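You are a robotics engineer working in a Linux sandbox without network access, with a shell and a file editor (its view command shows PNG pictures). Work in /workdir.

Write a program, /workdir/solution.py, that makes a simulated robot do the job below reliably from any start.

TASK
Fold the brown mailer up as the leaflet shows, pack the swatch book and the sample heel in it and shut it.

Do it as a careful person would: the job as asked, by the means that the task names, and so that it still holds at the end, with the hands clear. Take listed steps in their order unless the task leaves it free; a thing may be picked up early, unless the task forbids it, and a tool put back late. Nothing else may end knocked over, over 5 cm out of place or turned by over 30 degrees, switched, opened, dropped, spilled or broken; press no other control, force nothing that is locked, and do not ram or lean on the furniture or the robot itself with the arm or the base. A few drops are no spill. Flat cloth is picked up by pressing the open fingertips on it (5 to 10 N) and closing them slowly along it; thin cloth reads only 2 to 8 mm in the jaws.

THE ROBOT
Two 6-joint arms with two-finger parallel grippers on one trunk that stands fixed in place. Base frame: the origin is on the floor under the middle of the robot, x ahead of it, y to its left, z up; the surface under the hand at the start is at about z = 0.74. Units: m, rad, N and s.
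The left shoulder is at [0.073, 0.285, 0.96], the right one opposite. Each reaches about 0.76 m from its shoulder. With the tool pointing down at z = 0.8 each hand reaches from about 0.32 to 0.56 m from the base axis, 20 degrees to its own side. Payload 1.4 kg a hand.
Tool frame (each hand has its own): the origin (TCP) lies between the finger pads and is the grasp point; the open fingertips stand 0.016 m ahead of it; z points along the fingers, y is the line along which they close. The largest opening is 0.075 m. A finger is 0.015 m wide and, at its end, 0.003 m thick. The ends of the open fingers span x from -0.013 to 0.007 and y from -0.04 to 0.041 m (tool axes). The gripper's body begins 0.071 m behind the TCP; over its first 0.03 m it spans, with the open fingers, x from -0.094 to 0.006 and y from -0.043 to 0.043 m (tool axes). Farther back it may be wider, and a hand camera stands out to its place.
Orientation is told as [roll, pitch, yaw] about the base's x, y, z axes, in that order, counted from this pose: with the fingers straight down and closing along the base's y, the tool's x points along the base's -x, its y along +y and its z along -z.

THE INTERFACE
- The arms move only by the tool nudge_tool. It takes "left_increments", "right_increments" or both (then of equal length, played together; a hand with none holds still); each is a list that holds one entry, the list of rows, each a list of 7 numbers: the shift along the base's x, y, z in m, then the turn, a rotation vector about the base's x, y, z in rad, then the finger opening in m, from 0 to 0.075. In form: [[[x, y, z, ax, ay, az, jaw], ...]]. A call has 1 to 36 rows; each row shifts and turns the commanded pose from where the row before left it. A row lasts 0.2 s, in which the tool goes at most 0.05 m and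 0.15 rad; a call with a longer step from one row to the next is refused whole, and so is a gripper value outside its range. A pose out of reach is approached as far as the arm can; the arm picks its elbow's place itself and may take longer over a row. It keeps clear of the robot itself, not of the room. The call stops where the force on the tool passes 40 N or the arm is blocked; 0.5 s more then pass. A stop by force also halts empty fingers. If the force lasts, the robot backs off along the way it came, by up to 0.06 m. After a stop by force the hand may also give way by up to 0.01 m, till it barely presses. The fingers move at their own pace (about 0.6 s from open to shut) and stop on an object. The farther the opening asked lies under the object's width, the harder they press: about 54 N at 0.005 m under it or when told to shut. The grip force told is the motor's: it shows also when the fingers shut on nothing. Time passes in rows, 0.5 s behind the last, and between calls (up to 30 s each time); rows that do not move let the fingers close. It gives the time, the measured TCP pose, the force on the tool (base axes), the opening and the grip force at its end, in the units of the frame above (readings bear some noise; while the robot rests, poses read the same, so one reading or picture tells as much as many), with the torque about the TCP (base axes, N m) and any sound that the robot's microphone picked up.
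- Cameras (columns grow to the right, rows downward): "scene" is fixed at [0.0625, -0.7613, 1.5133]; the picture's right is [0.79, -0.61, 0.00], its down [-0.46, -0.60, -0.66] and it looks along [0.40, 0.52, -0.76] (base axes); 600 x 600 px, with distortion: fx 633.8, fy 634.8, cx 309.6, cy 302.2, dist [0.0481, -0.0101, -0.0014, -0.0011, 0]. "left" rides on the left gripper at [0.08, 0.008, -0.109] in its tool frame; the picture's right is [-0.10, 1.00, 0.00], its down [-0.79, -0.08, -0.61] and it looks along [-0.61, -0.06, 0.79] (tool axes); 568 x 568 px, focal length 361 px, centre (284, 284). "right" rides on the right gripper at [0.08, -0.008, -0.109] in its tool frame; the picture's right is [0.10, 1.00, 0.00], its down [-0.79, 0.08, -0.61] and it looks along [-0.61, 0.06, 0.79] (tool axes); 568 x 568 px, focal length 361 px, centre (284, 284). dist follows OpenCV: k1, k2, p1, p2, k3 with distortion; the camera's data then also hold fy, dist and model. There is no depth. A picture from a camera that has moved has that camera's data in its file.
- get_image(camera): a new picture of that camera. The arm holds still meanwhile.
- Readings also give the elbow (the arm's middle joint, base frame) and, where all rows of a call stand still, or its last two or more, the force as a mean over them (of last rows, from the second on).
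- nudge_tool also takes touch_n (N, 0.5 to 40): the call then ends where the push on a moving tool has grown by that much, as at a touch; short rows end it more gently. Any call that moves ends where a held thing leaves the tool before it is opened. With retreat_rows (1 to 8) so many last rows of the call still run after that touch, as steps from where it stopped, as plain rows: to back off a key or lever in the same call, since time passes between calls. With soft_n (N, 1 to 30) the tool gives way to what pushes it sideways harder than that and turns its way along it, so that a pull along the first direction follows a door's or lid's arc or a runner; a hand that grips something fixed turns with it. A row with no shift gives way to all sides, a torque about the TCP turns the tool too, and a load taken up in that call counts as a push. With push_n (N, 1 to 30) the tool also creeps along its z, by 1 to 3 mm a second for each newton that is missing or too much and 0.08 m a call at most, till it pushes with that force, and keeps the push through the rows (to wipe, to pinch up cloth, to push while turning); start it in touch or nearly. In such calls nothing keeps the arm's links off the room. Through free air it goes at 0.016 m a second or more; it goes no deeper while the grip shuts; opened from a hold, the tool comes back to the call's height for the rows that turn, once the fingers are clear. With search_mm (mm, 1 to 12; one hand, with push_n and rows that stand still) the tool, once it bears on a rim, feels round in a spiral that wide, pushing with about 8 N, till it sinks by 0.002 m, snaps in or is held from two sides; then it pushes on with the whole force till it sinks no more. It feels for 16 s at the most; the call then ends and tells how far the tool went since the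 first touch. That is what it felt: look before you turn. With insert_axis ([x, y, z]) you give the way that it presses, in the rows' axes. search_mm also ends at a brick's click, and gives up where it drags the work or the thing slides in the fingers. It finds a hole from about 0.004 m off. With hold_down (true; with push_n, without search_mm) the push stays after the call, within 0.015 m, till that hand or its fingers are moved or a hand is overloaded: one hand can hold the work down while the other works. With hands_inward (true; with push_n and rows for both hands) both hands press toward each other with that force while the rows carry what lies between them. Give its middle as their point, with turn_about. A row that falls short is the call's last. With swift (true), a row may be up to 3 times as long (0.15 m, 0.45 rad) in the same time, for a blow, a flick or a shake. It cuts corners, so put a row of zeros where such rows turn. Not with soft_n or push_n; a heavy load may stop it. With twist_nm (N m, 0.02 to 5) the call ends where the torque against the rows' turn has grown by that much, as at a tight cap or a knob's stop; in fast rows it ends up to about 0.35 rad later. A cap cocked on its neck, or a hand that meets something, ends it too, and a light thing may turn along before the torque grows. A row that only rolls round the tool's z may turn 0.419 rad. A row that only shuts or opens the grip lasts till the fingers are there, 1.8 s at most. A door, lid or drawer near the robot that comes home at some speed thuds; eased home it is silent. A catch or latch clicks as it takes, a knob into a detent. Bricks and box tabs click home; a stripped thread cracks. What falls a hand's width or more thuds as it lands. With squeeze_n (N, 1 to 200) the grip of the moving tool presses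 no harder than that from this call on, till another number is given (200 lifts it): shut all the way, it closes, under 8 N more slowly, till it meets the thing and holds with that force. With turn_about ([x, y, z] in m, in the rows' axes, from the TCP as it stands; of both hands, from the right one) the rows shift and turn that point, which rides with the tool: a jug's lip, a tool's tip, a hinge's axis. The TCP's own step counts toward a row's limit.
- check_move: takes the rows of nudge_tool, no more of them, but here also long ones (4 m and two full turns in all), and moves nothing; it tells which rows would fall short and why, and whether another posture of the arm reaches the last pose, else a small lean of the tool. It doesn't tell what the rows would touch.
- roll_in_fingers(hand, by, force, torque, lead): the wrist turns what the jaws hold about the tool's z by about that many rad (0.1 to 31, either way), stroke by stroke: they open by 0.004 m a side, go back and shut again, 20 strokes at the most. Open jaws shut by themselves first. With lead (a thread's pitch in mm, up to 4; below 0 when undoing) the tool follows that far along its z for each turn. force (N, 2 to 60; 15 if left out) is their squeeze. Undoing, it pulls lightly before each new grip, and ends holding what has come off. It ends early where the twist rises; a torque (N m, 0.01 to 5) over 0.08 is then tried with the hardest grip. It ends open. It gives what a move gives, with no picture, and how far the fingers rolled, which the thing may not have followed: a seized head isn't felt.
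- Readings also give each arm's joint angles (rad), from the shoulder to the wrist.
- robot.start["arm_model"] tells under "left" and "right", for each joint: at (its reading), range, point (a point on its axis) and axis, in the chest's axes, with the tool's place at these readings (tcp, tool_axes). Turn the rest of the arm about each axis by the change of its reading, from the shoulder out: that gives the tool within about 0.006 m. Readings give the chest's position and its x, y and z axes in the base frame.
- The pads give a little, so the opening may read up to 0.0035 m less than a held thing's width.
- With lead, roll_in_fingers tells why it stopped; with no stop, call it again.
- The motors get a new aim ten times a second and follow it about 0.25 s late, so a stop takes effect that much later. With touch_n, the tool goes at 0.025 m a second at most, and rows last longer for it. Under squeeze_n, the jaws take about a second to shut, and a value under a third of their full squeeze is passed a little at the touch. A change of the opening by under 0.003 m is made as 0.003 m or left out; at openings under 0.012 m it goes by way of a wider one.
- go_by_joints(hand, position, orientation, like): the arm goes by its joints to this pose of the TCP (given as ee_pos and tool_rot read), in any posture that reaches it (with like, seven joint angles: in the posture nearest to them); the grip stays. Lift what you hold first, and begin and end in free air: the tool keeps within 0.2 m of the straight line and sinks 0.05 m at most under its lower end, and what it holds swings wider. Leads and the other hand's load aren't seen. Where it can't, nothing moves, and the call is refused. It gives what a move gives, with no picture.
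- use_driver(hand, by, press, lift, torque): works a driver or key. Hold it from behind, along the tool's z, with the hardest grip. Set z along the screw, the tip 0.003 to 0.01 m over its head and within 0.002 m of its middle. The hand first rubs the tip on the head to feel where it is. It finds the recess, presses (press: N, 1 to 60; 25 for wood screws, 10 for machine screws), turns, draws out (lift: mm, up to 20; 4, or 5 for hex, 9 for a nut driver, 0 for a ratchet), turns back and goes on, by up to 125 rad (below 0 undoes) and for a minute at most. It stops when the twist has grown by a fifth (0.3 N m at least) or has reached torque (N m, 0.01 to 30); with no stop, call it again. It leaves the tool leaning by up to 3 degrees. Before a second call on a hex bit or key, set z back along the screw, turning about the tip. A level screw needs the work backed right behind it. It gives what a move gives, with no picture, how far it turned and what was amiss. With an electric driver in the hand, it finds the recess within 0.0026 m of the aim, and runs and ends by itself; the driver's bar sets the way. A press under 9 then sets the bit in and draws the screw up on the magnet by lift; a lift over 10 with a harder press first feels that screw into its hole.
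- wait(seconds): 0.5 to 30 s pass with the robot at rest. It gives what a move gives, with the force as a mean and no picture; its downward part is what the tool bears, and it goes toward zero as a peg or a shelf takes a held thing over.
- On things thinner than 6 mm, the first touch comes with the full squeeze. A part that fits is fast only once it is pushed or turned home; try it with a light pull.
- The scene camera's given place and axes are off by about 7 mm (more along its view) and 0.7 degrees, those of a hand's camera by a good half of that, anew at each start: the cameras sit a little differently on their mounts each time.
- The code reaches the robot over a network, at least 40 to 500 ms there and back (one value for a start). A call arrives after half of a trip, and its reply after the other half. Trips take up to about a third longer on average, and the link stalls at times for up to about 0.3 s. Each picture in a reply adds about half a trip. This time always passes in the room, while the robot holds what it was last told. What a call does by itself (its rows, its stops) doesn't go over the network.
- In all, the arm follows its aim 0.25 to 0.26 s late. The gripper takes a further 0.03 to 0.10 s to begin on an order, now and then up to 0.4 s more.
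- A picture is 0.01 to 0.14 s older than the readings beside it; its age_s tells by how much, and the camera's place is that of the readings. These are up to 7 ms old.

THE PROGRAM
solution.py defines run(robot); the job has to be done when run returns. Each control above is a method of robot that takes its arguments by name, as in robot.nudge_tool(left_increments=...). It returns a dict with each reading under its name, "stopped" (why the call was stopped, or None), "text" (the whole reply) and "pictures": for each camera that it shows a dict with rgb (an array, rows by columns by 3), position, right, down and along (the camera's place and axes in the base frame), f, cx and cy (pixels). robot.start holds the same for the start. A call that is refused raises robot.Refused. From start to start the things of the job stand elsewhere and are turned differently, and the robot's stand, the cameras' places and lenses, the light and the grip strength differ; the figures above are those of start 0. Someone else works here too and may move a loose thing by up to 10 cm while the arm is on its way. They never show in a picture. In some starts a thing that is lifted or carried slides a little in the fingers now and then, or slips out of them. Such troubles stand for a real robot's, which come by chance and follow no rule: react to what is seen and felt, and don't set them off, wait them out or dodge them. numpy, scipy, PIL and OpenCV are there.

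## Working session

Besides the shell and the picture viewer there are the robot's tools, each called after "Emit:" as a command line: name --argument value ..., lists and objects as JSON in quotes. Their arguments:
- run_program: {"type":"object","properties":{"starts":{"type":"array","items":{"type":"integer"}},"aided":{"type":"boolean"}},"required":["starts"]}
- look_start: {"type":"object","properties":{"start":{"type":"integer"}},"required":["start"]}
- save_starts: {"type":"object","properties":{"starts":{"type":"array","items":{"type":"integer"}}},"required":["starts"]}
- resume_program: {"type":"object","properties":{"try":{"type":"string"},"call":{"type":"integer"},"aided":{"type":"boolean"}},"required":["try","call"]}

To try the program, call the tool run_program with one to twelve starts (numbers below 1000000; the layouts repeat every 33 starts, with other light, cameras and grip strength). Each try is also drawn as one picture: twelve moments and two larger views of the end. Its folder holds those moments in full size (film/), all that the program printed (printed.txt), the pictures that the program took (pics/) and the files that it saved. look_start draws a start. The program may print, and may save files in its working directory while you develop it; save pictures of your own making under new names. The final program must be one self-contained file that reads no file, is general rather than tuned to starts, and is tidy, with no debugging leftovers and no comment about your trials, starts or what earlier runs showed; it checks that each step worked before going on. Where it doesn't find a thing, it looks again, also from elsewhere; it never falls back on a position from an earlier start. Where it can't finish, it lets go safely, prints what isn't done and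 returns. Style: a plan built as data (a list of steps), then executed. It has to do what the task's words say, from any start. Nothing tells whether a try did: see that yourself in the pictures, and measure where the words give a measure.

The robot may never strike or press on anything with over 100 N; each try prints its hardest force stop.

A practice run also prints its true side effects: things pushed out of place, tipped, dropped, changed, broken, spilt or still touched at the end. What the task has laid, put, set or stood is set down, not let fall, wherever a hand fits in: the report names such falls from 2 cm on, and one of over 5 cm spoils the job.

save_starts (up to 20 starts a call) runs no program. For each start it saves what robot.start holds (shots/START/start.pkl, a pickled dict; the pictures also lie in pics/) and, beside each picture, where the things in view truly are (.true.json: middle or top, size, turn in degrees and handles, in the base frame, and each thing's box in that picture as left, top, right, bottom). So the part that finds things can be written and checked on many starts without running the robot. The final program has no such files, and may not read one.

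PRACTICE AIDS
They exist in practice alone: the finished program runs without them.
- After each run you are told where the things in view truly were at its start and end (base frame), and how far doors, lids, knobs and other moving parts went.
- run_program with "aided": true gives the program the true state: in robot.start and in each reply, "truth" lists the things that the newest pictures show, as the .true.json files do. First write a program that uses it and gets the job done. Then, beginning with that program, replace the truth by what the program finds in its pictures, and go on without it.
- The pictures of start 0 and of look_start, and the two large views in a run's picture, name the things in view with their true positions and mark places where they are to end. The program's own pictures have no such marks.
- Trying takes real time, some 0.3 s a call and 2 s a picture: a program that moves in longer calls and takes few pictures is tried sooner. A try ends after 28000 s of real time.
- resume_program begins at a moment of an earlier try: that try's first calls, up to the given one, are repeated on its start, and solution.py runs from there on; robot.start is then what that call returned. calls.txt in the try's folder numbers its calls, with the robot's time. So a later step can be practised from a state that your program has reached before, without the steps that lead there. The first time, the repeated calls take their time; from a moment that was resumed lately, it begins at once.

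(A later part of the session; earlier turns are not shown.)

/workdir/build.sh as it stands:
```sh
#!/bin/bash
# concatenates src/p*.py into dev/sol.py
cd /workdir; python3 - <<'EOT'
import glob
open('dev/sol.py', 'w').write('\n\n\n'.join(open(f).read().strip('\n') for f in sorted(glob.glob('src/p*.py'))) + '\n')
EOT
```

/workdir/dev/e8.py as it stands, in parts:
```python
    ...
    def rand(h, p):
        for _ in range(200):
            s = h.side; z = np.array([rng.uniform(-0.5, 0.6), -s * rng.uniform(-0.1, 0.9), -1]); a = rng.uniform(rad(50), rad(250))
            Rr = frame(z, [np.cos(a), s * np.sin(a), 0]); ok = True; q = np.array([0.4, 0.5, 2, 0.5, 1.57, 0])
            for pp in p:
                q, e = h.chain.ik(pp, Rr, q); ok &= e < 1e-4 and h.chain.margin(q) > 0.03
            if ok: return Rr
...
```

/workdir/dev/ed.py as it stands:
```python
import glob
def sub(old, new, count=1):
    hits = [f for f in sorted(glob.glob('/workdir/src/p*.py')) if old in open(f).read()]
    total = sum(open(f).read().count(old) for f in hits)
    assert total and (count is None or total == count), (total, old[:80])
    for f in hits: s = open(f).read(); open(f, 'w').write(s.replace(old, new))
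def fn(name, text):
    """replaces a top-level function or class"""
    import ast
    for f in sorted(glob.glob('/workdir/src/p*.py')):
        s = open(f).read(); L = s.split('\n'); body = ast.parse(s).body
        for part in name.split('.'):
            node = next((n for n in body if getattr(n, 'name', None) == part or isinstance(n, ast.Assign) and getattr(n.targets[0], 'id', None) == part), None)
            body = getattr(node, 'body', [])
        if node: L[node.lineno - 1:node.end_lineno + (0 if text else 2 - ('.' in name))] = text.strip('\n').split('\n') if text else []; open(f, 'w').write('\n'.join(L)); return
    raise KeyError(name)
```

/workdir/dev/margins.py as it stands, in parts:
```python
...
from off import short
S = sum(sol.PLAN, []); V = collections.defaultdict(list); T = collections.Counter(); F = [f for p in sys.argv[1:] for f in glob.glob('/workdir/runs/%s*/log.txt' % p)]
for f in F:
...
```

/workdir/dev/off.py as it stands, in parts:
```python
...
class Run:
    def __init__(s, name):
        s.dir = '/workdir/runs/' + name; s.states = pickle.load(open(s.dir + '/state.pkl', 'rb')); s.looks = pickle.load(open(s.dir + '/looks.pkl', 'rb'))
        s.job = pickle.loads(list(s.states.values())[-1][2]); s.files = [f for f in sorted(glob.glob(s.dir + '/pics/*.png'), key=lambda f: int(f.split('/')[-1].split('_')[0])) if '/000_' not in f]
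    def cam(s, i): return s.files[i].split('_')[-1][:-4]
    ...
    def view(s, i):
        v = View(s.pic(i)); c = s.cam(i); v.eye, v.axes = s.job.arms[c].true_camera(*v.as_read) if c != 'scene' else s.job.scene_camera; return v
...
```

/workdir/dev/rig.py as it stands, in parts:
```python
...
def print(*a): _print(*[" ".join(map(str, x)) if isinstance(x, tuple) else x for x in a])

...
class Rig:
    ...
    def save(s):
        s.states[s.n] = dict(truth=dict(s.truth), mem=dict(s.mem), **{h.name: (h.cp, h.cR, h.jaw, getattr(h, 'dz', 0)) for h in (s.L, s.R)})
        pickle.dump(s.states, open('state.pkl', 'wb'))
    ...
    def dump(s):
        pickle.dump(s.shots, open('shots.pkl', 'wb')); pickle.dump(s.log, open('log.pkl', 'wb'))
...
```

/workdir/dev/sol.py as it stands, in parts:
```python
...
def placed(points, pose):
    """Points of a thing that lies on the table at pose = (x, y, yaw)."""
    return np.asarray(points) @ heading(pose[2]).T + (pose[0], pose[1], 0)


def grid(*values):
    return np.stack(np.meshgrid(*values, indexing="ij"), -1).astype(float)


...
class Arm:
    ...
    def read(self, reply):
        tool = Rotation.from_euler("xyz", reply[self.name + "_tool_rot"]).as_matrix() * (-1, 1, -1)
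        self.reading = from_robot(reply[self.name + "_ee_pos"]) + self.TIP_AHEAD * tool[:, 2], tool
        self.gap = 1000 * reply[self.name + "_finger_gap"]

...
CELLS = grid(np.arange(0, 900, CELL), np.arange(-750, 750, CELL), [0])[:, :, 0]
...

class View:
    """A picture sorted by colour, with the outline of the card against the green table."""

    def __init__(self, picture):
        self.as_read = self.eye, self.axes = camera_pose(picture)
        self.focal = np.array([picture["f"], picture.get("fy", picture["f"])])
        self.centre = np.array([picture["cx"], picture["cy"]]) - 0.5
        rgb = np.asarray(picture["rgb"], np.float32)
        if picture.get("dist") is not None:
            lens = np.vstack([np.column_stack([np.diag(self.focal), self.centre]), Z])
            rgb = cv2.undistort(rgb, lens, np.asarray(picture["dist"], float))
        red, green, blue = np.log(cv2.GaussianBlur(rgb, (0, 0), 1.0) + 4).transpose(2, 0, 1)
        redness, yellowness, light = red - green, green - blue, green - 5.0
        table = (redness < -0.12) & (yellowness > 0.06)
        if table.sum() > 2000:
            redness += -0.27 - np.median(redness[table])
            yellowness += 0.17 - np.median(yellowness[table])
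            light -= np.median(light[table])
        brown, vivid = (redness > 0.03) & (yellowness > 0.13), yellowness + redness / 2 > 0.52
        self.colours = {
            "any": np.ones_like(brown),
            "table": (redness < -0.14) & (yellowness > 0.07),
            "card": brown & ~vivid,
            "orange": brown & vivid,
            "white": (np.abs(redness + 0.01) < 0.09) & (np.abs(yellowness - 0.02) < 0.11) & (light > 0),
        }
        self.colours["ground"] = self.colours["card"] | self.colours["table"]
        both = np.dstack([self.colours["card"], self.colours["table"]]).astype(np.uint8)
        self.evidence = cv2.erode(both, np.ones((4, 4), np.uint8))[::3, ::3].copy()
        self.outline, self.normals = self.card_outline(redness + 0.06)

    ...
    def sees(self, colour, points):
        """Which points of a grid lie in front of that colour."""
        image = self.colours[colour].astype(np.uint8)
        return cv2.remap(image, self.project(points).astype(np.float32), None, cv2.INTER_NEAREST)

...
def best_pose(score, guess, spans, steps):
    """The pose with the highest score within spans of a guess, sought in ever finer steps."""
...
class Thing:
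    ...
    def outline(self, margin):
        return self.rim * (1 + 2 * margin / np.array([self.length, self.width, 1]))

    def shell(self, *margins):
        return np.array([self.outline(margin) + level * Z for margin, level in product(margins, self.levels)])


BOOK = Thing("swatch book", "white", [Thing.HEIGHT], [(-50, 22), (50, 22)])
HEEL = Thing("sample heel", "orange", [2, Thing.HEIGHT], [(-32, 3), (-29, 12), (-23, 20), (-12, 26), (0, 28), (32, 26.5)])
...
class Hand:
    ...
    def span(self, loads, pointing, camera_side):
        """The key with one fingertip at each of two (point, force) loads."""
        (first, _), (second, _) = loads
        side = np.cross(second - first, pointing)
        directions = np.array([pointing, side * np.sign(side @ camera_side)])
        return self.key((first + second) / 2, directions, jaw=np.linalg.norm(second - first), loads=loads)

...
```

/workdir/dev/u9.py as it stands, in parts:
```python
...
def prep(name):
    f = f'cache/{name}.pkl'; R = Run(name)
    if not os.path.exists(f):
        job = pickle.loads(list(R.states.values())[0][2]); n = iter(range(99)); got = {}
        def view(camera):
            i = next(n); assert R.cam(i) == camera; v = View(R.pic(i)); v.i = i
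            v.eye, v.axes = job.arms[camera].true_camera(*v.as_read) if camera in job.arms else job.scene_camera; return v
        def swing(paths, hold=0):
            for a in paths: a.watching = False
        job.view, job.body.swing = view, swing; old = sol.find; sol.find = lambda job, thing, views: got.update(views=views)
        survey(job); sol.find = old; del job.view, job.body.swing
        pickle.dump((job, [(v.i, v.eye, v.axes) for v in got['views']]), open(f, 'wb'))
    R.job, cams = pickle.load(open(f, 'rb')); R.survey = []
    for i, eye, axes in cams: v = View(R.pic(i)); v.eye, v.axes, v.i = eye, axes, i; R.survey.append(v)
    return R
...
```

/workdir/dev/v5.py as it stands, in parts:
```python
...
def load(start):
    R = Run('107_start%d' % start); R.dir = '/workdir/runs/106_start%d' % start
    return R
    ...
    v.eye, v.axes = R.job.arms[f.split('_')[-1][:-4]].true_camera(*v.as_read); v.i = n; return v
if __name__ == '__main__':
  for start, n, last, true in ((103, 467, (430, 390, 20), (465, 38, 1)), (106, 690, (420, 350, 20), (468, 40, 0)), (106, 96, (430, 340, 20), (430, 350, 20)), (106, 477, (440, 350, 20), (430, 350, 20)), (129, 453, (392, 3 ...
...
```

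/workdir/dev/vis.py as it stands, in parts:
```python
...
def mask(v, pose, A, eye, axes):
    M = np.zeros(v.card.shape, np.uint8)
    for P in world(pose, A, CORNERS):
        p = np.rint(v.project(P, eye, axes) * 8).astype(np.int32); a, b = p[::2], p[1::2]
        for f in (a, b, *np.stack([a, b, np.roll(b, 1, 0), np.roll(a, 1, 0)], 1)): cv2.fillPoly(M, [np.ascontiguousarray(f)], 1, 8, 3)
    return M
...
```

```bash
cd /workdir/dev; python3 - <<'E'
from ed import *
sub('''        self.colours["ground"] = self.colours["card"] | self.colours["table"]
''','''        self.colours["ground"] = self.colours["card"] | self.colours["table"]
        self.colours["beyond"] = ~hull_of(self.colours["table"] & (light > -0.7))
        self.colours["white"] &= ~self.colours["beyond"]
''')
sub('''class View:
''','''def hull_of(mask):
    """The convex area that the solid parts of a mask span."""
    hull, points = np.zeros(mask.shape, np.uint8), cv2.findNonZero(cv2.erode(mask.astype(np.uint8), np.ones((5, 5))))
    if points is not None:
        cv2.fillConvexPoly(hull, cv2.convexHull(points), 1)
    return hull > 0


class View:
''')
E
cd ..; ./build.sh; cd dev; cat > w1.py <<'E'
"""scores of all candidate sightings in the single pictures of logged runs -> cache/w1.pkl"""
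from off import *
import os, re, sys
from multiprocessing import Pool
def cands(thing, view, room):
    other = 'orange' if thing is BOOK else 'white'
    def lead(pose, points=thing.shell(-8, -4, -2, -1, 0)):
        P = placed(points, pose); return view.sees(thing.colour, P).mean() - view.sees('ground', P).mean()
    own, ground = [view.sees(c, CELLS + thing.HEIGHT * Z).astype(float) for c in (thing.colour, 'ground')]
    ring = np.abs(np.linalg.norm(grid(range(-8, 9), range(-8, 9)), axis=2) - 7) < 1
    likeness = room * (cv2.blur(own, (5, 5)) - 2 * cv2.filter2D(own, -1, ring / ring.sum()))
    for _ in range(3):
        if likeness.max() < 0.2: break
        guess = CELLS.reshape(-1, 3)[likeness.argmax()]
        pose = best_pose(lead, best_pose(lead, guess, (24, 24, 90), (12, 12, 30)), (3, 3, 180), (3, 3, 10))
        S = lambda c, pts: view.sees(c, placed(pts, pose)).mean()
        R = {m: np.array([thing.outline(m) + np.mean(thing.levels) * Z]) for m in (8, 14, 20)}
        yield dict(pose=pose, k=_, inside=S(thing.colour, thing.shell(-8, -5, -2)), whole=S('any', thing.shell(3)), **{'r%d' % m: [S(c, p) for c in (thing.colour, 'ground', other, 'beyond')] for m, p in R.items()})
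        likeness[np.linalg.norm(CELLS - guess, axis=2) < 40] = 0
def one(name):
    R = Run(name.replace('106_', '107_')); log = open(R.dir + '/log.txt').read(); out = []
    if R.job.pose is None: R.job = pickle.load(open(f'cache/{name}.pkl', 'rb'))[0]
    R.files = [f for f in sorted(glob.glob('/workdir/runs/' + name + '/pics/*.png'), key=lambda f: int(f.split('/')[-1].split('_')[0])) if '/000_' not in f][:230]
    room = cv2.blur(R.job.free.astype(float), (17, 17)) > .45; cams = [R.cam(i) for i in range(len(R.files))] + ['x', 'x']; nt = 5 if name > '105' else 4
    for i in range(12, len(R.files)):
        if cams[i] == 'scene' or 12 + nt <= i < 20 + nt or (i > 20 + 2 * nt and (cams[i + 1] == 'scene' or cams[i:i + 3] == ['left', 'right', 'scene'])): continue
        v = R.view(i)
        for thing in (BOOK, HEEL):
            T = np.array([[int(a), int(b)] for a, b in re.findall(thing.name[-4:] + r'=(-?\d+),(-?\d+)', log)] + [[468, 37 if thing is BOOK else -27]])
            for c in cands(thing, v, room): out.append(dict(c, run=name, n=int(R.files[i].split('/')[-1].split('_')[0]), survey=i < 20 + 2 * nt, thing=thing.name[-4:], err=np.linalg.norm(T - c['pose'][:2], axis=1).min()))
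    return out
NAMES = [os.path.basename(d) for d in sorted(glob.glob('/workdir/runs/10[12357]_*'))] + ['106_start%d' % s for s in (103, 106, 109, 113, 129)]
if __name__ == '__main__':
    cv2.setNumThreads(1); pickle.dump(sum(Pool(2).map(one, NAMES, 1), []), open('cache/w1.pkl', 'wb'))
E
time python3 w1.py
```

```text
real	4m29.060s
user	7m59.266s
sys	0m2.235s
```

```bash
cd /workdir; wc -l src/*.py; grep -n "^def \|^class " src/p2.py src/p5.py; sed -n '/^class View/,$p' src/p2.py
```

```text
  280 src/p1.py
  315 src/p2.py
  111 src/p3.py
  161 src/p4.py
  222 src/p5.py
  346 src/p6.py
  157 src/p7.py
 1592 total
src/p2.py:8:def both_sides(half):
src/p2.py:12:def blank_panels():
src/p2.py:43:def outline_samples(corners):
src/p2.py:52:def hangs_on(name, crease):
src/p2.py:63:def panel_frames(pose, angles):
src/p2.py:74:def panel_corners(pose, angles):
src/p2.py:79:def by_panel(corners):
src/p2.py:89:def camera_pose(picture):
src/p2.py:94:def pixels(image, points):
src/p2.py:99:def hull_of(mask):
src/p2.py:107:class View:
src/p2.py:188:def agreement(views, corners):
src/p2.py:197:def fit_outline(views, pose, angles, spreads, reaches=(24, 16, 12, 8, 6, 5, 4, 4)):
src/p2.py:234:def fit_mailer(views, pose, angles, unsure):
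src/p2.py:246:def best_pose(score, guess, spans, steps):
src/p2.py:256:def search_pose(views, angles, pose, reach, turn):
src/p2.py:262:class Thing:
src/p2.py:284:def sighting(thing, views, room, last):
src/p5.py:11:def stand_aside(job, *names):
src/p5.py:16:def table_views(job, arm):
src/p5.py:20:def mailer_view(job, arm):
src/p5.py:24:def survey(job):
src/p5.py:56:def surveyed(job):
src/p5.py:60:def find(job, thing, views):
src/p5.py:85:def grasp(hand, height, jaw=0, lean=30, u=0):
src/p5.py:89:def best_grasp(job, thing, leans):
src/p5.py:101:def straddle(job, name, pose, lean):
src/p5.py:112:def pick_up(job, thing, leans):
src/p5.py:133:def check_held(hand, thing):
src/p5.py:138:def open_a_little(hand, key):
src/p5.py:144:def beyond_work(place):
src/p5.py:149:def out_of_the_way(job, thing):
src/p5.py:153:def free_spot(job, thing, arm, lean):
src/p5.py:166:def set_aside(job, thing):
src/p5.py:178:def roomy_pose(job, wanted):
src/p5.py:189:def lies_at(job, wanted):
src/p5.py:193:def dragging(job, arm, start, way, part, height, force):
src/p5.py:206:def slide(job, wanted):
class View:
    """A picture sorted by colour, with the outline of the card against the green table."""

    def __init__(self, picture):
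        self.as_read = self.eye, self.axes = camera_pose(picture)
        self.focal = np.array([picture["f"], picture.get("fy", picture["f"])])
        self.centre = np.array([picture["cx"], picture["cy"]]) - 0.5
        rgb = np.asarray(picture["rgb"], np.float32)
        if picture.get("dist") is not None:
            lens = np.vstack([np.column_stack([np.diag(self.focal), self.centre]), Z])
            rgb = cv2.undistort(rgb, lens, np.asarray(picture["dist"], float))
        red, green, blue = np.log(cv2.GaussianBlur(rgb, (0, 0), 1.0) + 4).transpose(2, 0, 1)
        redness, yellowness, light = red - green, green - blue, green - 5.0
        table = (redness < -0.12) & (yellowness > 0.06)
        if table.sum() > 2000:
            redness += -0.27 - np.median(redness[table])
            yellowness += 0.17 - np.median(yellowness[table])
            light -= np.median(light[table])
        brown, vivid = (redness > 0.03) & (yellowness > 0.13), yellowness + redness / 2 > 0.52
        self.colours = {
            "any": np.ones_like(brown),
            "table": (redness < -0.14) & (yellowness > 0.07),
            "card": brown & ~vivid,
            "orange": brown & vivid,
            "white": (np.abs(redness + 0.01) < 0.09) & (np.abs(yellowness - 0.02) < 0.11) & (light > 0),
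        }
        self.colours["ground"] = self.colours["card"] | self.colours["table"]
        self.colours["beyond"] = ~hull_of(self.colours["table"] & (light > -0.7))
        self.colours["white"] &= ~self.colours["beyond"]
        both = np.dstack([self.colours["card"], self.colours["table"]]).astype(np.uint8)
        self.evidence = cv2.erode(both, np.ones((4, 4), np.uint8))[::3, ::3].copy()
        self.outline, self.normals = self.card_outline(redness + 0.06)

    def card_outline(self, level):
        inside = (level > 0).astype(np.uint8)
        rim = inside > cv2.erode(inside, cv2.getStructuringElement(cv2.MORPH_CROSS, (3, 3)))
        points = np.argwhere(rim)[::2, ::-1].astype(float)
        slope = np.dstack(np.gradient(level)[::-1])
        normals = -pixels(cv2.GaussianBlur(slope, (0, 0), 1.2), points)
        normals /= np.linalg.norm(normals, axis=1, keepdims=True) + 1e-9
        good = np.all([pixels(self.colours[colour], points + offset * normals)
                       for colour, offset in (("card", -4), ("card", -2), ("table", 3), ("table", 4.5))], 0)
        fall = np.maximum(-(pixels(slope, points) * normals).sum(1), 0.02)
        points += normals * (np.minimum(pixels(level, points) / fall, 1) + 0.26)[:, None]
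        return points[good], normals[good]

    def project(self, points):
        local = (points - self.eye) @ self.axes
        return local[..., :2] / np.maximum(local[..., 2:], 10) * self.focal + self.centre

    def sees(self, colour, points):
        """Which points of a grid lie in front of that colour."""
        image = self.colours[colour].astype(np.uint8)
        return cv2.remap(image, self.project(points).astype(np.float32), None, cv2.INTER_NEAREST)

    def behind(self, corners):
        """How much card and how much table show where panels with these corners would."""
        mask = np.zeros(self.evidence.shape[:2], np.uint8)
        for points in by_panel((self.project(corners) * 8 / 3).astype(np.int32)):
            cv2.fillConvexPoly(mask, cv2.convexHull(points), 1, cv2.LINE_8, 3)
        return np.multiply(cv2.mean(self.evidence, mask)[:2], cv2.countNonZero(mask))

    def match(self, corners, samples, reach):
        """Pairs seen outline points with samples on the model's silhouette."""
        mask = np.zeros(self.colours["card"].shape, np.uint8)
        for points in by_panel(np.rint(self.project(corners) * 8).astype(np.int32)):
            low, high = points.reshape(2, -1, 2)
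            for face in (low, high, *np.stack([low, high, np.roll(high, 1, 0), np.roll(low, 1, 0)], 1)):
                cv2.fillPoly(mask, [face], 1, cv2.LINE_8, 3)
        points, neighbours = self.project(samples).transpose(1, 0, 2)
        normals = (neighbours - points)[:, ::-1] * (1, -1)
        normals /= np.linalg.norm(normals, axis=1, keepdims=True) + 1e-9
        outward = pixels(mask, points - 1.6 * normals).astype(int) - pixels(mask, points + 1.6 * normals)
        normals *= outward[:, None]
        rim = np.flatnonzero(outward)
        tree = cKDTree(np.c_[points[rim], 1.5 * reach * normals[rim]])
        distance, nearest = tree.query(np.c_[self.outline, 1.5 * reach * self.normals], distance_upper_bound=reach)
        paired = rim[nearest[distance < reach]]
        return paired, normals[paired], ((points[paired] - self.outline[distance < reach]) * normals[paired]).sum(1)


def agreement(views, corners):
    card, table = sum(view.behind(corners) for view in views)
    return card - table


# bare is the share of the fitted mailer in whose place the views show table.
Fit = namedtuple("Fit", "pose angles information agreement bare")


def fit_outline(views, pose, angles, spreads, reaches=(24, 16, 12, 8, 6, 5, 4, 4)):
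    """Fits the mailer's pose, its creases and the cameras to the outlines that the views show.

    spreads tells how far off these may be: x, y, yaw, each panel's angle, then each camera's
    shift and turn. The views are corrected in place.
    """
    start = np.r_[pose, [angles.get(name, 0) for name in PANELS]]
    change, size = np.zeros(len(spreads)), len(start)
    for reach in reaches:
        frames, corners = panel_frames(pose, angles), panel_corners(pose, angles)
        samples = np.concatenate([SAMPLES[name] @ turn.T + shift for name, (turn, shift) in frames.items()])
        hinges = [(placed(ZERO, pose), Z)] + [(turn @ PANELS[name].hinge + shift, turn @ PANELS[name].axis)
                                              for name, (turn, shift) in frames.items()]
        twists = np.radians([np.r_[np.cross(point, axis), axis] for point, axis in hinges])
        information = np.diag(np.power(spreads, -2.0))
        gradient = information @ change
        for index, view in enumerate(views):
            which, normals, misses = view.match(corners, samples, reach)
            points = samples[which, 0]
            local = (points - view.eye) @ view.axes
            across = normals * view.focal / local[:, 2:]
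            pull = np.c_[across, -(across * local[:, :2]).sum(1) / local[:, 2]] @ view.axes.T
            slopes = np.zeros((len(which), len(spreads)))
            slopes[:, :size] = np.c_[pull[:, :2], np.c_[pull, np.cross(points, pull)] @ twists.T]
            slopes[:, 3:size] *= MOVED_BY[which]
            slopes[:, size + 6 * index:][:, :6] = -np.c_[pull, np.radians(np.cross(points - view.eye, pull))]
            weighted = slopes.T * 0.1 / ((reach / 6) ** 2 + misses**2)
            information, gradient = information + weighted @ slopes, gradient + weighted @ misses
        update = -np.linalg.solve(information, gradient)
        change += update
        pose, angles = (start + change[:size])[:3], dict(zip(PANELS, (start + change[:size])[3:]))
        for view, (shift, turn) in zip(views, update[size:].reshape(-1, 2, 3)):
            view.eye, view.axes = view.eye + shift, rotation(np.radians(turn)) @ view.axes
    card, table = sum(view.behind(panel_corners(pose, angles)) for view in views)
    return Fit(pose, angles, information, card - table, (table + 1) / (card + table + 1))


def fit_mailer(views, pose, angles, unsure):
    """Fits the mailer near a pose; the unsure creases may be at any angle."""
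    views, angles = [copy(view) for view in views], dict(angles)
    cameras = [1.5, 1.5, 1.5, 0.2, 0.2, 0.2] * len(views)
    if unsure:
        pose = fit_outline(views, pose, angles, np.r_[20, 20, 10, [1] * len(PANELS), cameras], (24, 16, 8)).pose
    for name, usual in [(name, angles[name]) for name in unsure] * 2:
        angles[name] = max(usual + np.arange(-120, 61, 10), key=lambda angle: agreement(
            views, panel_corners(pose, {**angles, name: angle})) - 0.7 * abs(angle - usual))
    return fit_outline(views, pose, angles, np.r_[20, 20, 10, [6] * len(PANELS), cameras])


def best_pose(score, guess, spans, steps):
    """The pose with the highest score within spans of a guess, sought in ever finer steps."""
    best = guess + grid(*[np.arange(-span, span + 1, step) for span, step in zip(spans, steps)])
    for keep in (8, 4, 2, 1):
        best = sorted(np.unique(best.reshape(-1, 3), axis=0), key=score)[-keep:]
        steps = np.divide(steps, 2)
        best = np.array([candidate + steps * grid(*[(-1, 0, 1)] * 3) for candidate in best])
    return max(best.reshape(-1, 3), key=score)


def search_pose(views, angles, pose, reach, turn):
    """The pose within reach and turn of a guess at which the mailer best covers the card seen."""
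    shape = panel_corners(ZERO, angles)
    return best_pose(lambda tried: agreement(views, placed(shape, tried)), pose, (reach, reach, turn), (40, 40, 20))


class Thing:
    """A flat thing to pack, given by half of its outline; it has its colour at these levels."""

    HEIGHT = 17

    def __init__(self, name, colour, levels, half):
        self.name, self.colour, self.levels = name, colour, levels
        corners = np.array([(u, v, 0) for u, v in both_sides(half)], float)
        self.length, self.width, _ = np.ptp(corners, axis=0)
        self.rim = outline_samples(corners[None])[::3, 0]

    def outline(self, margin):
        return self.rim * (1 + 2 * margin / np.array([self.length, self.width, 1]))

    def shell(self, *margins):
        return np.array([self.outline(margin) + level * Z for margin, level in product(margins, self.levels)])


BOOK = Thing("swatch book", "white", [Thing.HEIGHT], [(-50, 22), (50, 22)])
HEEL = Thing("sample heel", "orange", [2, Thing.HEIGHT], [(-32, 3), (-29, 12), (-23, 20), (-12, 26), (0, 28), (32, 26.5)])


def sighting(thing, views, room, last):
    """The pose at which the views show a thing: about at its last one, or by itself in the room's cells."""
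    def shares(points):
        seen = np.array([sum(view.sees(colour, points) for view in views) for colour in (thing.colour, "ground")])
        return seen / (seen.sum(0) + 0.1)

    def lead(pose, points=thing.shell(-8, -4, -2, -1, 0)):
        own, ground = shares(placed(points, pose))
        return np.mean(own - ground)

    def convinces(pose):
        whole = any(view.sees("any", placed(thing.shell(5), pose)).all() for view in views)
        beside = shares(placed(thing.shell(10), pose))[0].mean()
        around, ground = shares(placed([thing.outline(30) + thing.HEIGHT / 2 * Z], pose)).mean((1, 2))
        moved = np.hypot(*(pose - last)[:2])
        by_itself = beside < 0.37 and around < 0.06 and ground > (0.3 if moved < 130 else 0.72)
        return whole and lead(pose, thing.shell(-5)) > 0.5 and (by_itself or moved < 15)

    own, ground = shares(CELLS + thing.HEIGHT * Z)
    ring = np.abs(np.linalg.norm(grid(range(-8, 9), range(-8, 9)), axis=2) - 7) < 1
    apartness = cv2.filter2D(ground - 2 * own, -1, ring / ring.sum())
    apartness[np.linalg.norm((CELLS - last)[..., :2], axis=2) < 15] = 1
    likeness = room * cv2.blur(own, (5, 5)) * apartness
    for _ in range(3):
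        if likeness.max() < 0.1:
            break
        guess = CELLS.reshape(-1, 3)[likeness.argmax()]
        pose = best_pose(lead, best_pose(lead, guess, (24, 24, 90), (12, 12, 30)), (3, 3, 180), (3, 3, 10))
        if convinces(pose):
            return pose
        likeness[np.linalg.norm(CELLS - guess, axis=2) < 40] = 0
    return None
```

```bash
cd /workdir; cat src/p5.py; cat dev/w1.py
```

```text
# ---------------------------------------------------------------------------------- making room

# Each view is (spin of the camera, its place on the arm's own side).
BLANK_VIEWS = ((130, (380, 60, 330)), (120, (470, 310, 240)), (100, (280, 330, 310)), (90, (400, 150, 240)),
               (-20, (280, 260, 230)), (-50, (270, -50, 240)), (-60, (360, -40, 240)), (-70, (290, 40, 240)))
# These also give the place on the table that the camera looks at.
TABLE_VIEWS = ((0, (215, 200, 340), (455, 200)), (0, (310, 200, 335), (600, 200)), (0, (280, 340, 340), (580, 340)),
               (0, (210, 470, 340), (460, 470)), (45, (195, 490, 320), (445, 190)))


def stand_aside(job, *names):
    hands = [job.hand(name, ZERO) for name in names]
    job.body.swing({hand.arm: [hand.key((270, 450, 250), attitude(90))] for hand in hands}, hold=1)


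def table_views(job, arm):
    return [job.view_from(arm, spin, eye, (x, arm.side * y, 0)) for spin, eye, (x, y) in TABLE_VIEWS]


def mailer_view(job, arm):
    return job.view_from(arm, 90, (min(job.pose[0], 465) - 70, 160, 350), placed(ZERO, job.pose))


def survey(job):
    """Finds the flat blank, calibrates the arms and cameras on it and maps the table."""
    stand_aside(job, *job.arms)
    before = job.view("scene")
    watch(job, *job.arms)
    pose = search_pose([before] + job.views(), {}, np.array([400.0, -60, 0]), 240, 180)
    stand_aside(job, "right")
    shots, others = {}, {}
    for name, arm in job.arms.items():
        shots[arm] = [job.view_from(arm, *view, placed((60, 0, 0), pose)) for view in BLANK_VIEWS]
        others[arm] = table_views(job, arm)
        stand_aside(job, name)
    scene = job.view("scene")
    watch(job, *job.arms)
    if apart(*[search_pose([view], {}, pose, 120, 40) for view in (before, scene)]) > 20:
        raise Trouble("the blank has been moved meanwhile")
    job.pose, misfits = calibrate(shots, search_pose(sum(shots.values(), [])[::3], {}, pose, 120, 40))
    if np.sum(misfits > 12) > 4:
        raise Trouble("the views of the blank don't agree")
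    locate_camera(scene, job.pose)
    job.scene_camera, views = (scene.eye, scene.axes), [scene]
    for arm in shots:
        for view in shots[arm] + others[arm]:
            view.eye, view.axes = arm.true_camera(*view.as_read)
            views.append(view)
    job.note_free(views)
    for outline in by_panel(panel_corners(job.pose, {})):
        job.note_covered(outline[:len(outline) // 2])
    for thing in (BOOK, HEEL):
        find(job, thing, sum(others.values(), []))


def surveyed(job):
    return len(job.places) == 2


def find(job, thing, views):
    """Notes where a thing lies; where these views don't show it, the hands look over the table."""
    def view_sets():
        yield views
        for arm in sorted(job.arms.values(), key=lambda arm: -arm.side * last[1]):
            watch(job, *job.arms)
            more = table_views(job, arm) + [mailer_view(job, arm)]
            watch(job, arm.name)
            yield from [more] + [[view] for view in more]

    last = job.places.get(thing, ZERO)
    size, share = (5, 0.85) if thing in job.places else (17, 0.45)
    room = cv2.blur(job.free.astype(float), (size, size)) > share
    for some in filter(None, view_sets()):
        place = sighting(thing, some, room, last)
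        if place is not None:
            job.places[thing] = place
            job.note_covered(placed(thing.outline(5), place))
            return
    raise Trouble(f"the {thing.name} is nowhere to be seen")


WIDEST_GRASP = 66


def grasp(hand, height, jaw=0, lean=30, u=0):
    return hand.key((u, 0, 7 + height), attitude(90 - lean, 90, 90), jaw=jaw)


def best_grasp(job, thing, leans):
    """The hand, turned as the thing is, and the first of these leans with which it can be taken."""
    place = job.places[thing]
    turns = (0, 180) if thing.length > WIDEST_GRASP else (0, 90, 180, 270)
    hands = {turn: job.hand("left" if place[1] > 0 else "right", place + (0, 0, turn)) for turn in turns}
    turns = sorted(turns, key=lambda turn: abs(grasp(hands[turn], 0).joints[5]) + turn % 180 / 150)
    for lean, hand in product(leans, map(hands.get, turns)):
        if all(job.body.allows(hand.arm, grasp(hand, height, 75, lean, -10)) for height in (0, 80)):
            return hand, lean
    return None


def straddle(job, name, pose, lean):
    """Lowers open fingers round a thing, and tries a little aside when one comes down on its top."""
    for aside in (0, 6, -6, 11, -11):
        hand = job.hand(name, (*placed(aside * Y, pose)[:2], pose[2]))
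        hand.follow(grasp(hand, 30, 75, lean), grasp(hand, 0, 75, lean))
        if hand.tip()[2] < Thing.HEIGHT - 4:
            return hand
        hand.move(grasp(hand, 30, 75, lean), hold=0)
    raise Trouble("the fingers don't get down to the table")


def pick_up(job, thing, leans):
    """Takes a thing by its sides and lifts it a little; gives the hand and its lean."""
    for _ in range(5):
        place, choice = job.places[thing], best_grasp(job, thing, leans)
        if not choice:
            raise Trouble(f"the {thing.name} is out of reach")
        hand, lean = choice
        hand.swing(grasp(hand, 80, 75, lean))
        hand.move(grasp(hand, 45, 75, lean), step=20)
        find(job, thing, [job.view(hand.arm.name)])
        shift = job.places[thing] - place
        if np.hypot(*shift[:2]) < 15 and abs(wrapped(shift[2], 180)) < 20 and not hand.arm.watching:
            hand = straddle(job, hand.arm.name, hand.pose + (*shift[:2], wrapped(shift[2], 180)), lean)
            hand.move(grasp(hand, 0, 0, lean), hold=4, squeeze_n=25)
            hand.move(grasp(hand, 15, 0, lean))
            check_held(hand, thing)
            return hand, lean
        watch(job, *job.arms)
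    raise Trouble(f"the {thing.name} doesn't stay where it is")


def check_held(hand, thing):
    if not thing.width - 8 < hand.arm.gap < min(thing.length + 6, WIDEST_GRASP + 4):
        raise Trouble(f"the {thing.name} isn't in the fingers")


def open_a_little(hand, key):
    opened = key._replace(jaw=hand.arm.gap + 10)
    hand.move(opened, hold=3, squeeze_n=200)
    return opened


def beyond_work(place):
    """How far a place lies outside the room that the blank and the hands need."""
    return np.hypot(0.8 * max(place[0] - 400, 0), place[1]) - 345


def out_of_the_way(job, thing):
    return beyond_work(job.places[thing]) > 0


def free_spot(job, thing, arm, lean):
    """A place on the table, out of the way, where an arm can lay a thing and take it again."""
    def blocked(spot, *margins):
        return sum(job.blocked(placed(thing.outline(margin), spot)) for margin in margins)

    spots = grid(np.arange(370, 680, 20), arm.side * np.arange(280, 540, 20), [arm.side * 20]).reshape(-1, 3)
    spots = [spot for spot in spots if beyond_work(spot) > 12 and not blocked(spot, -20, -14)
             and all(arm.leeway(grasp(job.hand(arm.name, spot), 40, 0, way)) > 0.25 for way in (lean, 30))]
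    if not spots:
        raise Trouble(f"there is no room for the {thing.name}")
    return min(spots, key=lambda spot: np.hypot(spot[0] - 430, abs(spot[1]) - 430) + 100 * blocked(spot, 0, 20, 40))


def set_aside(job, thing):
    hand, lean = pick_up(job, thing, (15, 0, 30, 45, -15))
    hand = job.hand(hand.arm.name, free_spot(job, thing, hand.arm, lean))
    hand.move(grasp(hand, 15, 0, lean), step=25)
    check_held(hand, thing)
    hand.move(grasp(hand, 0, 0, lean), step=8, hold=2)
    hand.leave(open_a_little(hand, grasp(hand, 0, 0, lean)), distance=90)
    job.places[thing] = hand.pose
    find(job, thing, [job.view(hand.arm.name)])
    watch(job, hand.arm.name)


def roomy_pose(job, wanted):
    """The pose nearest to the wanted one at which the table has room for what lies flat of the mailer."""
    flat = 1.05 * FOOTPRINT[FOOTPRINT[:, 0] < (400 if job.angles["back"] < 20 else 230)]

    def cost(pose):
        points = placed(flat, pose)
        return 10 * job.blocked(points[points[:, 0] > pose[0] - 105]) + np.hypot(*(pose - wanted)[:2] * (1, 2))

    return min(wanted + grid(np.arange(-70, 31, 10), np.arange(-45, 46, 15), [0]).reshape(-1, 3), key=cost)


def lies_at(job, wanted):
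    return apart(job.pose, roomy_pose(job, wanted)) < 15


def dragging(job, arm, start, way, part, height, force):
    """The key of a fingertip that drags the card, at a part of the way."""
    hand, ahead = job.hand(arm.name, start + part * way), job.hand(arm.name, start + (part + 0.01) * way)
    askew = abs(wrapped(job.pose[2] - start[2], 180)) > 25
    tip = np.array([-15 if job.angles["back"] > 20 else 0, 115 if askew else 135, CARD + height])
    outward = (hand.place(tip) - arm.base) * (1, 1, 0)
    lean = np.interp(np.linalg.norm(outward), (260, 420, 620), (0.15, 0.35, 0.85))
    camera_side = np.interp(outward[0], (200, 360), (1.2, 0)) * arm.side * Y - unit(outward)
    directions = np.array([lean * unit(outward) - 0.1 * arm.side * Y - Z, camera_side]) @ hand.axes
    friction = 0.55 * (part > 0) * unit(ahead.place(tip) - hand.place(tip)) @ hand.axes
    return hand.key(tip, directions, force * (friction - Z))


def slide(job, wanted):
    """Slides and turns the mailer under two fingertips, a stretch at a time."""
    def keys(*stations):
        return {arm: [dragging(job, arm, start, way, *station) for station in stations] for arm in job.arms.values()}

    for _ in range(6):
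        if lies_at(job, wanted):
            return
        turn = np.clip(wrapped(wanted[2] - job.pose[2]), -40, 40)
        start, way = np.r_[job.pose[:2], -turn / 2], roomy_pose(job, (*wanted[:2], job.pose[2] + turn)) - job.pose
        job.body.swing(keys((0, 90, 0), (0, 25, 0)))
        job.body.move(keys((0, 0, 0), (0, 0, 12)), step=7)
        job.body.move(keys(*[(part, 0, 12) for part in np.linspace(0.01, 1.1, 5)]))
        job.body.move(keys((1.1, 0, 0), (1.1, 90, 0)), step=20, hold=0)
        watch(job, *job.arms)
        job.pose = job.pose + way
        job.look()
"""scores of all candidate sightings in the single pictures of logged runs -> cache/w1.pkl"""
from off import *
import os, re, sys
from multiprocessing import Pool
def cands(thing, view, room):
    other = 'orange' if thing is BOOK else 'white'
    def lead(pose, points=thing.shell(-8, -4, -2, -1, 0)):
        P = placed(points, pose); return view.sees(thing.colour, P).mean() - view.sees('ground', P).mean()
    own, ground = [view.sees(c, CELLS + thing.HEIGHT * Z).astype(float) for c in (thing.colour, 'ground')]
    ring = np.abs(np.linalg.norm(grid(range(-8, 9), range(-8, 9)), axis=2) - 7) < 1
    likeness = room * (cv2.blur(own, (5, 5)) - 2 * cv2.filter2D(own, -1, ring / ring.sum()))
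    for _ in range(3):
        if likeness.max() < 0.2: break
        guess = CELLS.reshape(-1, 3)[likeness.argmax()]
        pose = best_pose(lead, best_pose(lead, guess, (24, 24, 90), (12, 12, 30)), (3, 3, 180), (3, 3, 10))
        S = lambda c, pts: view.sees(c, placed(pts, pose)).mean()
        R = {m: np.array([thing.outline(m) + np.mean(thing.levels) * Z]) for m in (8, 14, 20)}
        yield dict(pose=pose, k=_, inside=S(thing.colour, thing.shell(-8, -5, -2)), whole=S('any', thing.shell(3)), **{'r%d' % m: [S(c, p) for c in (thing.colour, 'ground', other, 'beyond')] for m, p in R.items()})
        likeness[np.linalg.norm(CELLS - guess, axis=2) < 40] = 0
def one(name):
    R = Run(name.replace('106_', '107_')); log = open(R.dir + '/log.txt').read(); out = []
    if R.job.pose is None: R.job = pickle.load(open(f'cache/{name}.pkl', 'rb'))[0]
    R.files = [f for f in sorted(glob.glob('/workdir/runs/' + name + '/pics/*.png'), key=lambda f: int(f.split('/')[-1].split('_')[0])) if '/000_' not in f][:230]
    room = cv2.blur(R.job.free.astype(float), (17, 17)) > .45; cams = [R.cam(i) for i in range(len(R.files))] + ['x', 'x']; nt = 5 if name > '105' else 4
    for i in range(12, len(R.files)):
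        if cams[i] == 'scene' or 12 + nt <= i < 20 + nt or (i > 20 + 2 * nt and (cams[i + 1] == 'scene' or cams[i:i + 3] == ['left', 'right', 'scene'])): continue
        v = R.view(i)
        for thing in (BOOK, HEEL):
            T = np.array([[int(a), int(b)] for a, b in re.findall(thing.name[-4:] + r'=(-?\d+),(-?\d+)', log)] + [[468, 37 if thing is BOOK else -27]])
            for c in cands(thing, v, room): out.append(dict(c, run=name, n=int(R.files[i].split('/')[-1].split('_')[0]), survey=i < 20 + 2 * nt, thing=thing.name[-4:], err=np.linalg.norm(T - c['pose'][:2], axis=1).min()))
    return out
NAMES = [os.path.basename(d) for d in sorted(glob.glob('/workdir/runs/10[12357]_*'))] + ['106_start%d' % s for s in (103, 106, 109, 113, 129)]
if __name__ == '__main__':
    cv2.setNumThreads(1); pickle.dump(sum(Pool(2).map(one, NAMES, 1), []), open('cache/w1.pkl', 'wb'))
```

```bash
cd /workdir/dev; cat > w2.py <<'E'
import pickle, numpy as np
D=pickle.load(open('cache/w1.pkl','rb')); print(len(D))
from PIL import Image, ImageDraw
im=Image.new('RGB',(1500,1000),'white'); d=ImageDraw.Draw(im)
for r,t in enumerate(('book','heel')):
    for c,m in enumerate((8,14,20)):
        d.rectangle([c*500+20,r*500+20,c*500+480,r*500+480],outline='black'); d.text((c*500+25,r*500+5),f'{t} r{m} x=inside y=clear',fill='black')
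        for k in range(1,10): d.line([c*500+20+46*k,r*500+20,c*500+20+46*k,r*500+480],fill=(230,230,230)); d.line([c*500+20,r*500+20+46*k,c*500+480,r*500+20+46*k],fill=(230,230,230))
        for true in (1,0):
          for x in D:
            if x['thing']!=t or (x['err']<35)!=true: continue
            o,g,ot,b=x['r%d'%m]; cl=min(g+ot+.5*b,1.02)
            px,py=c*500+20+460*x['inside']+np.random.rand()*4,r*500+480-460*cl+np.random.rand()*4
            col=((0,150,0) if x['whole']==1 else (0,200,255)) if true else ((255,0,0) if x['whole']==1 else (255,190,0))
            d.ellipse([px-1.5,py-1.5,px+1.5,py+1.5],fill=col)
im.save('v1.png')
E
python3 w2.py
```

```text
5414
```

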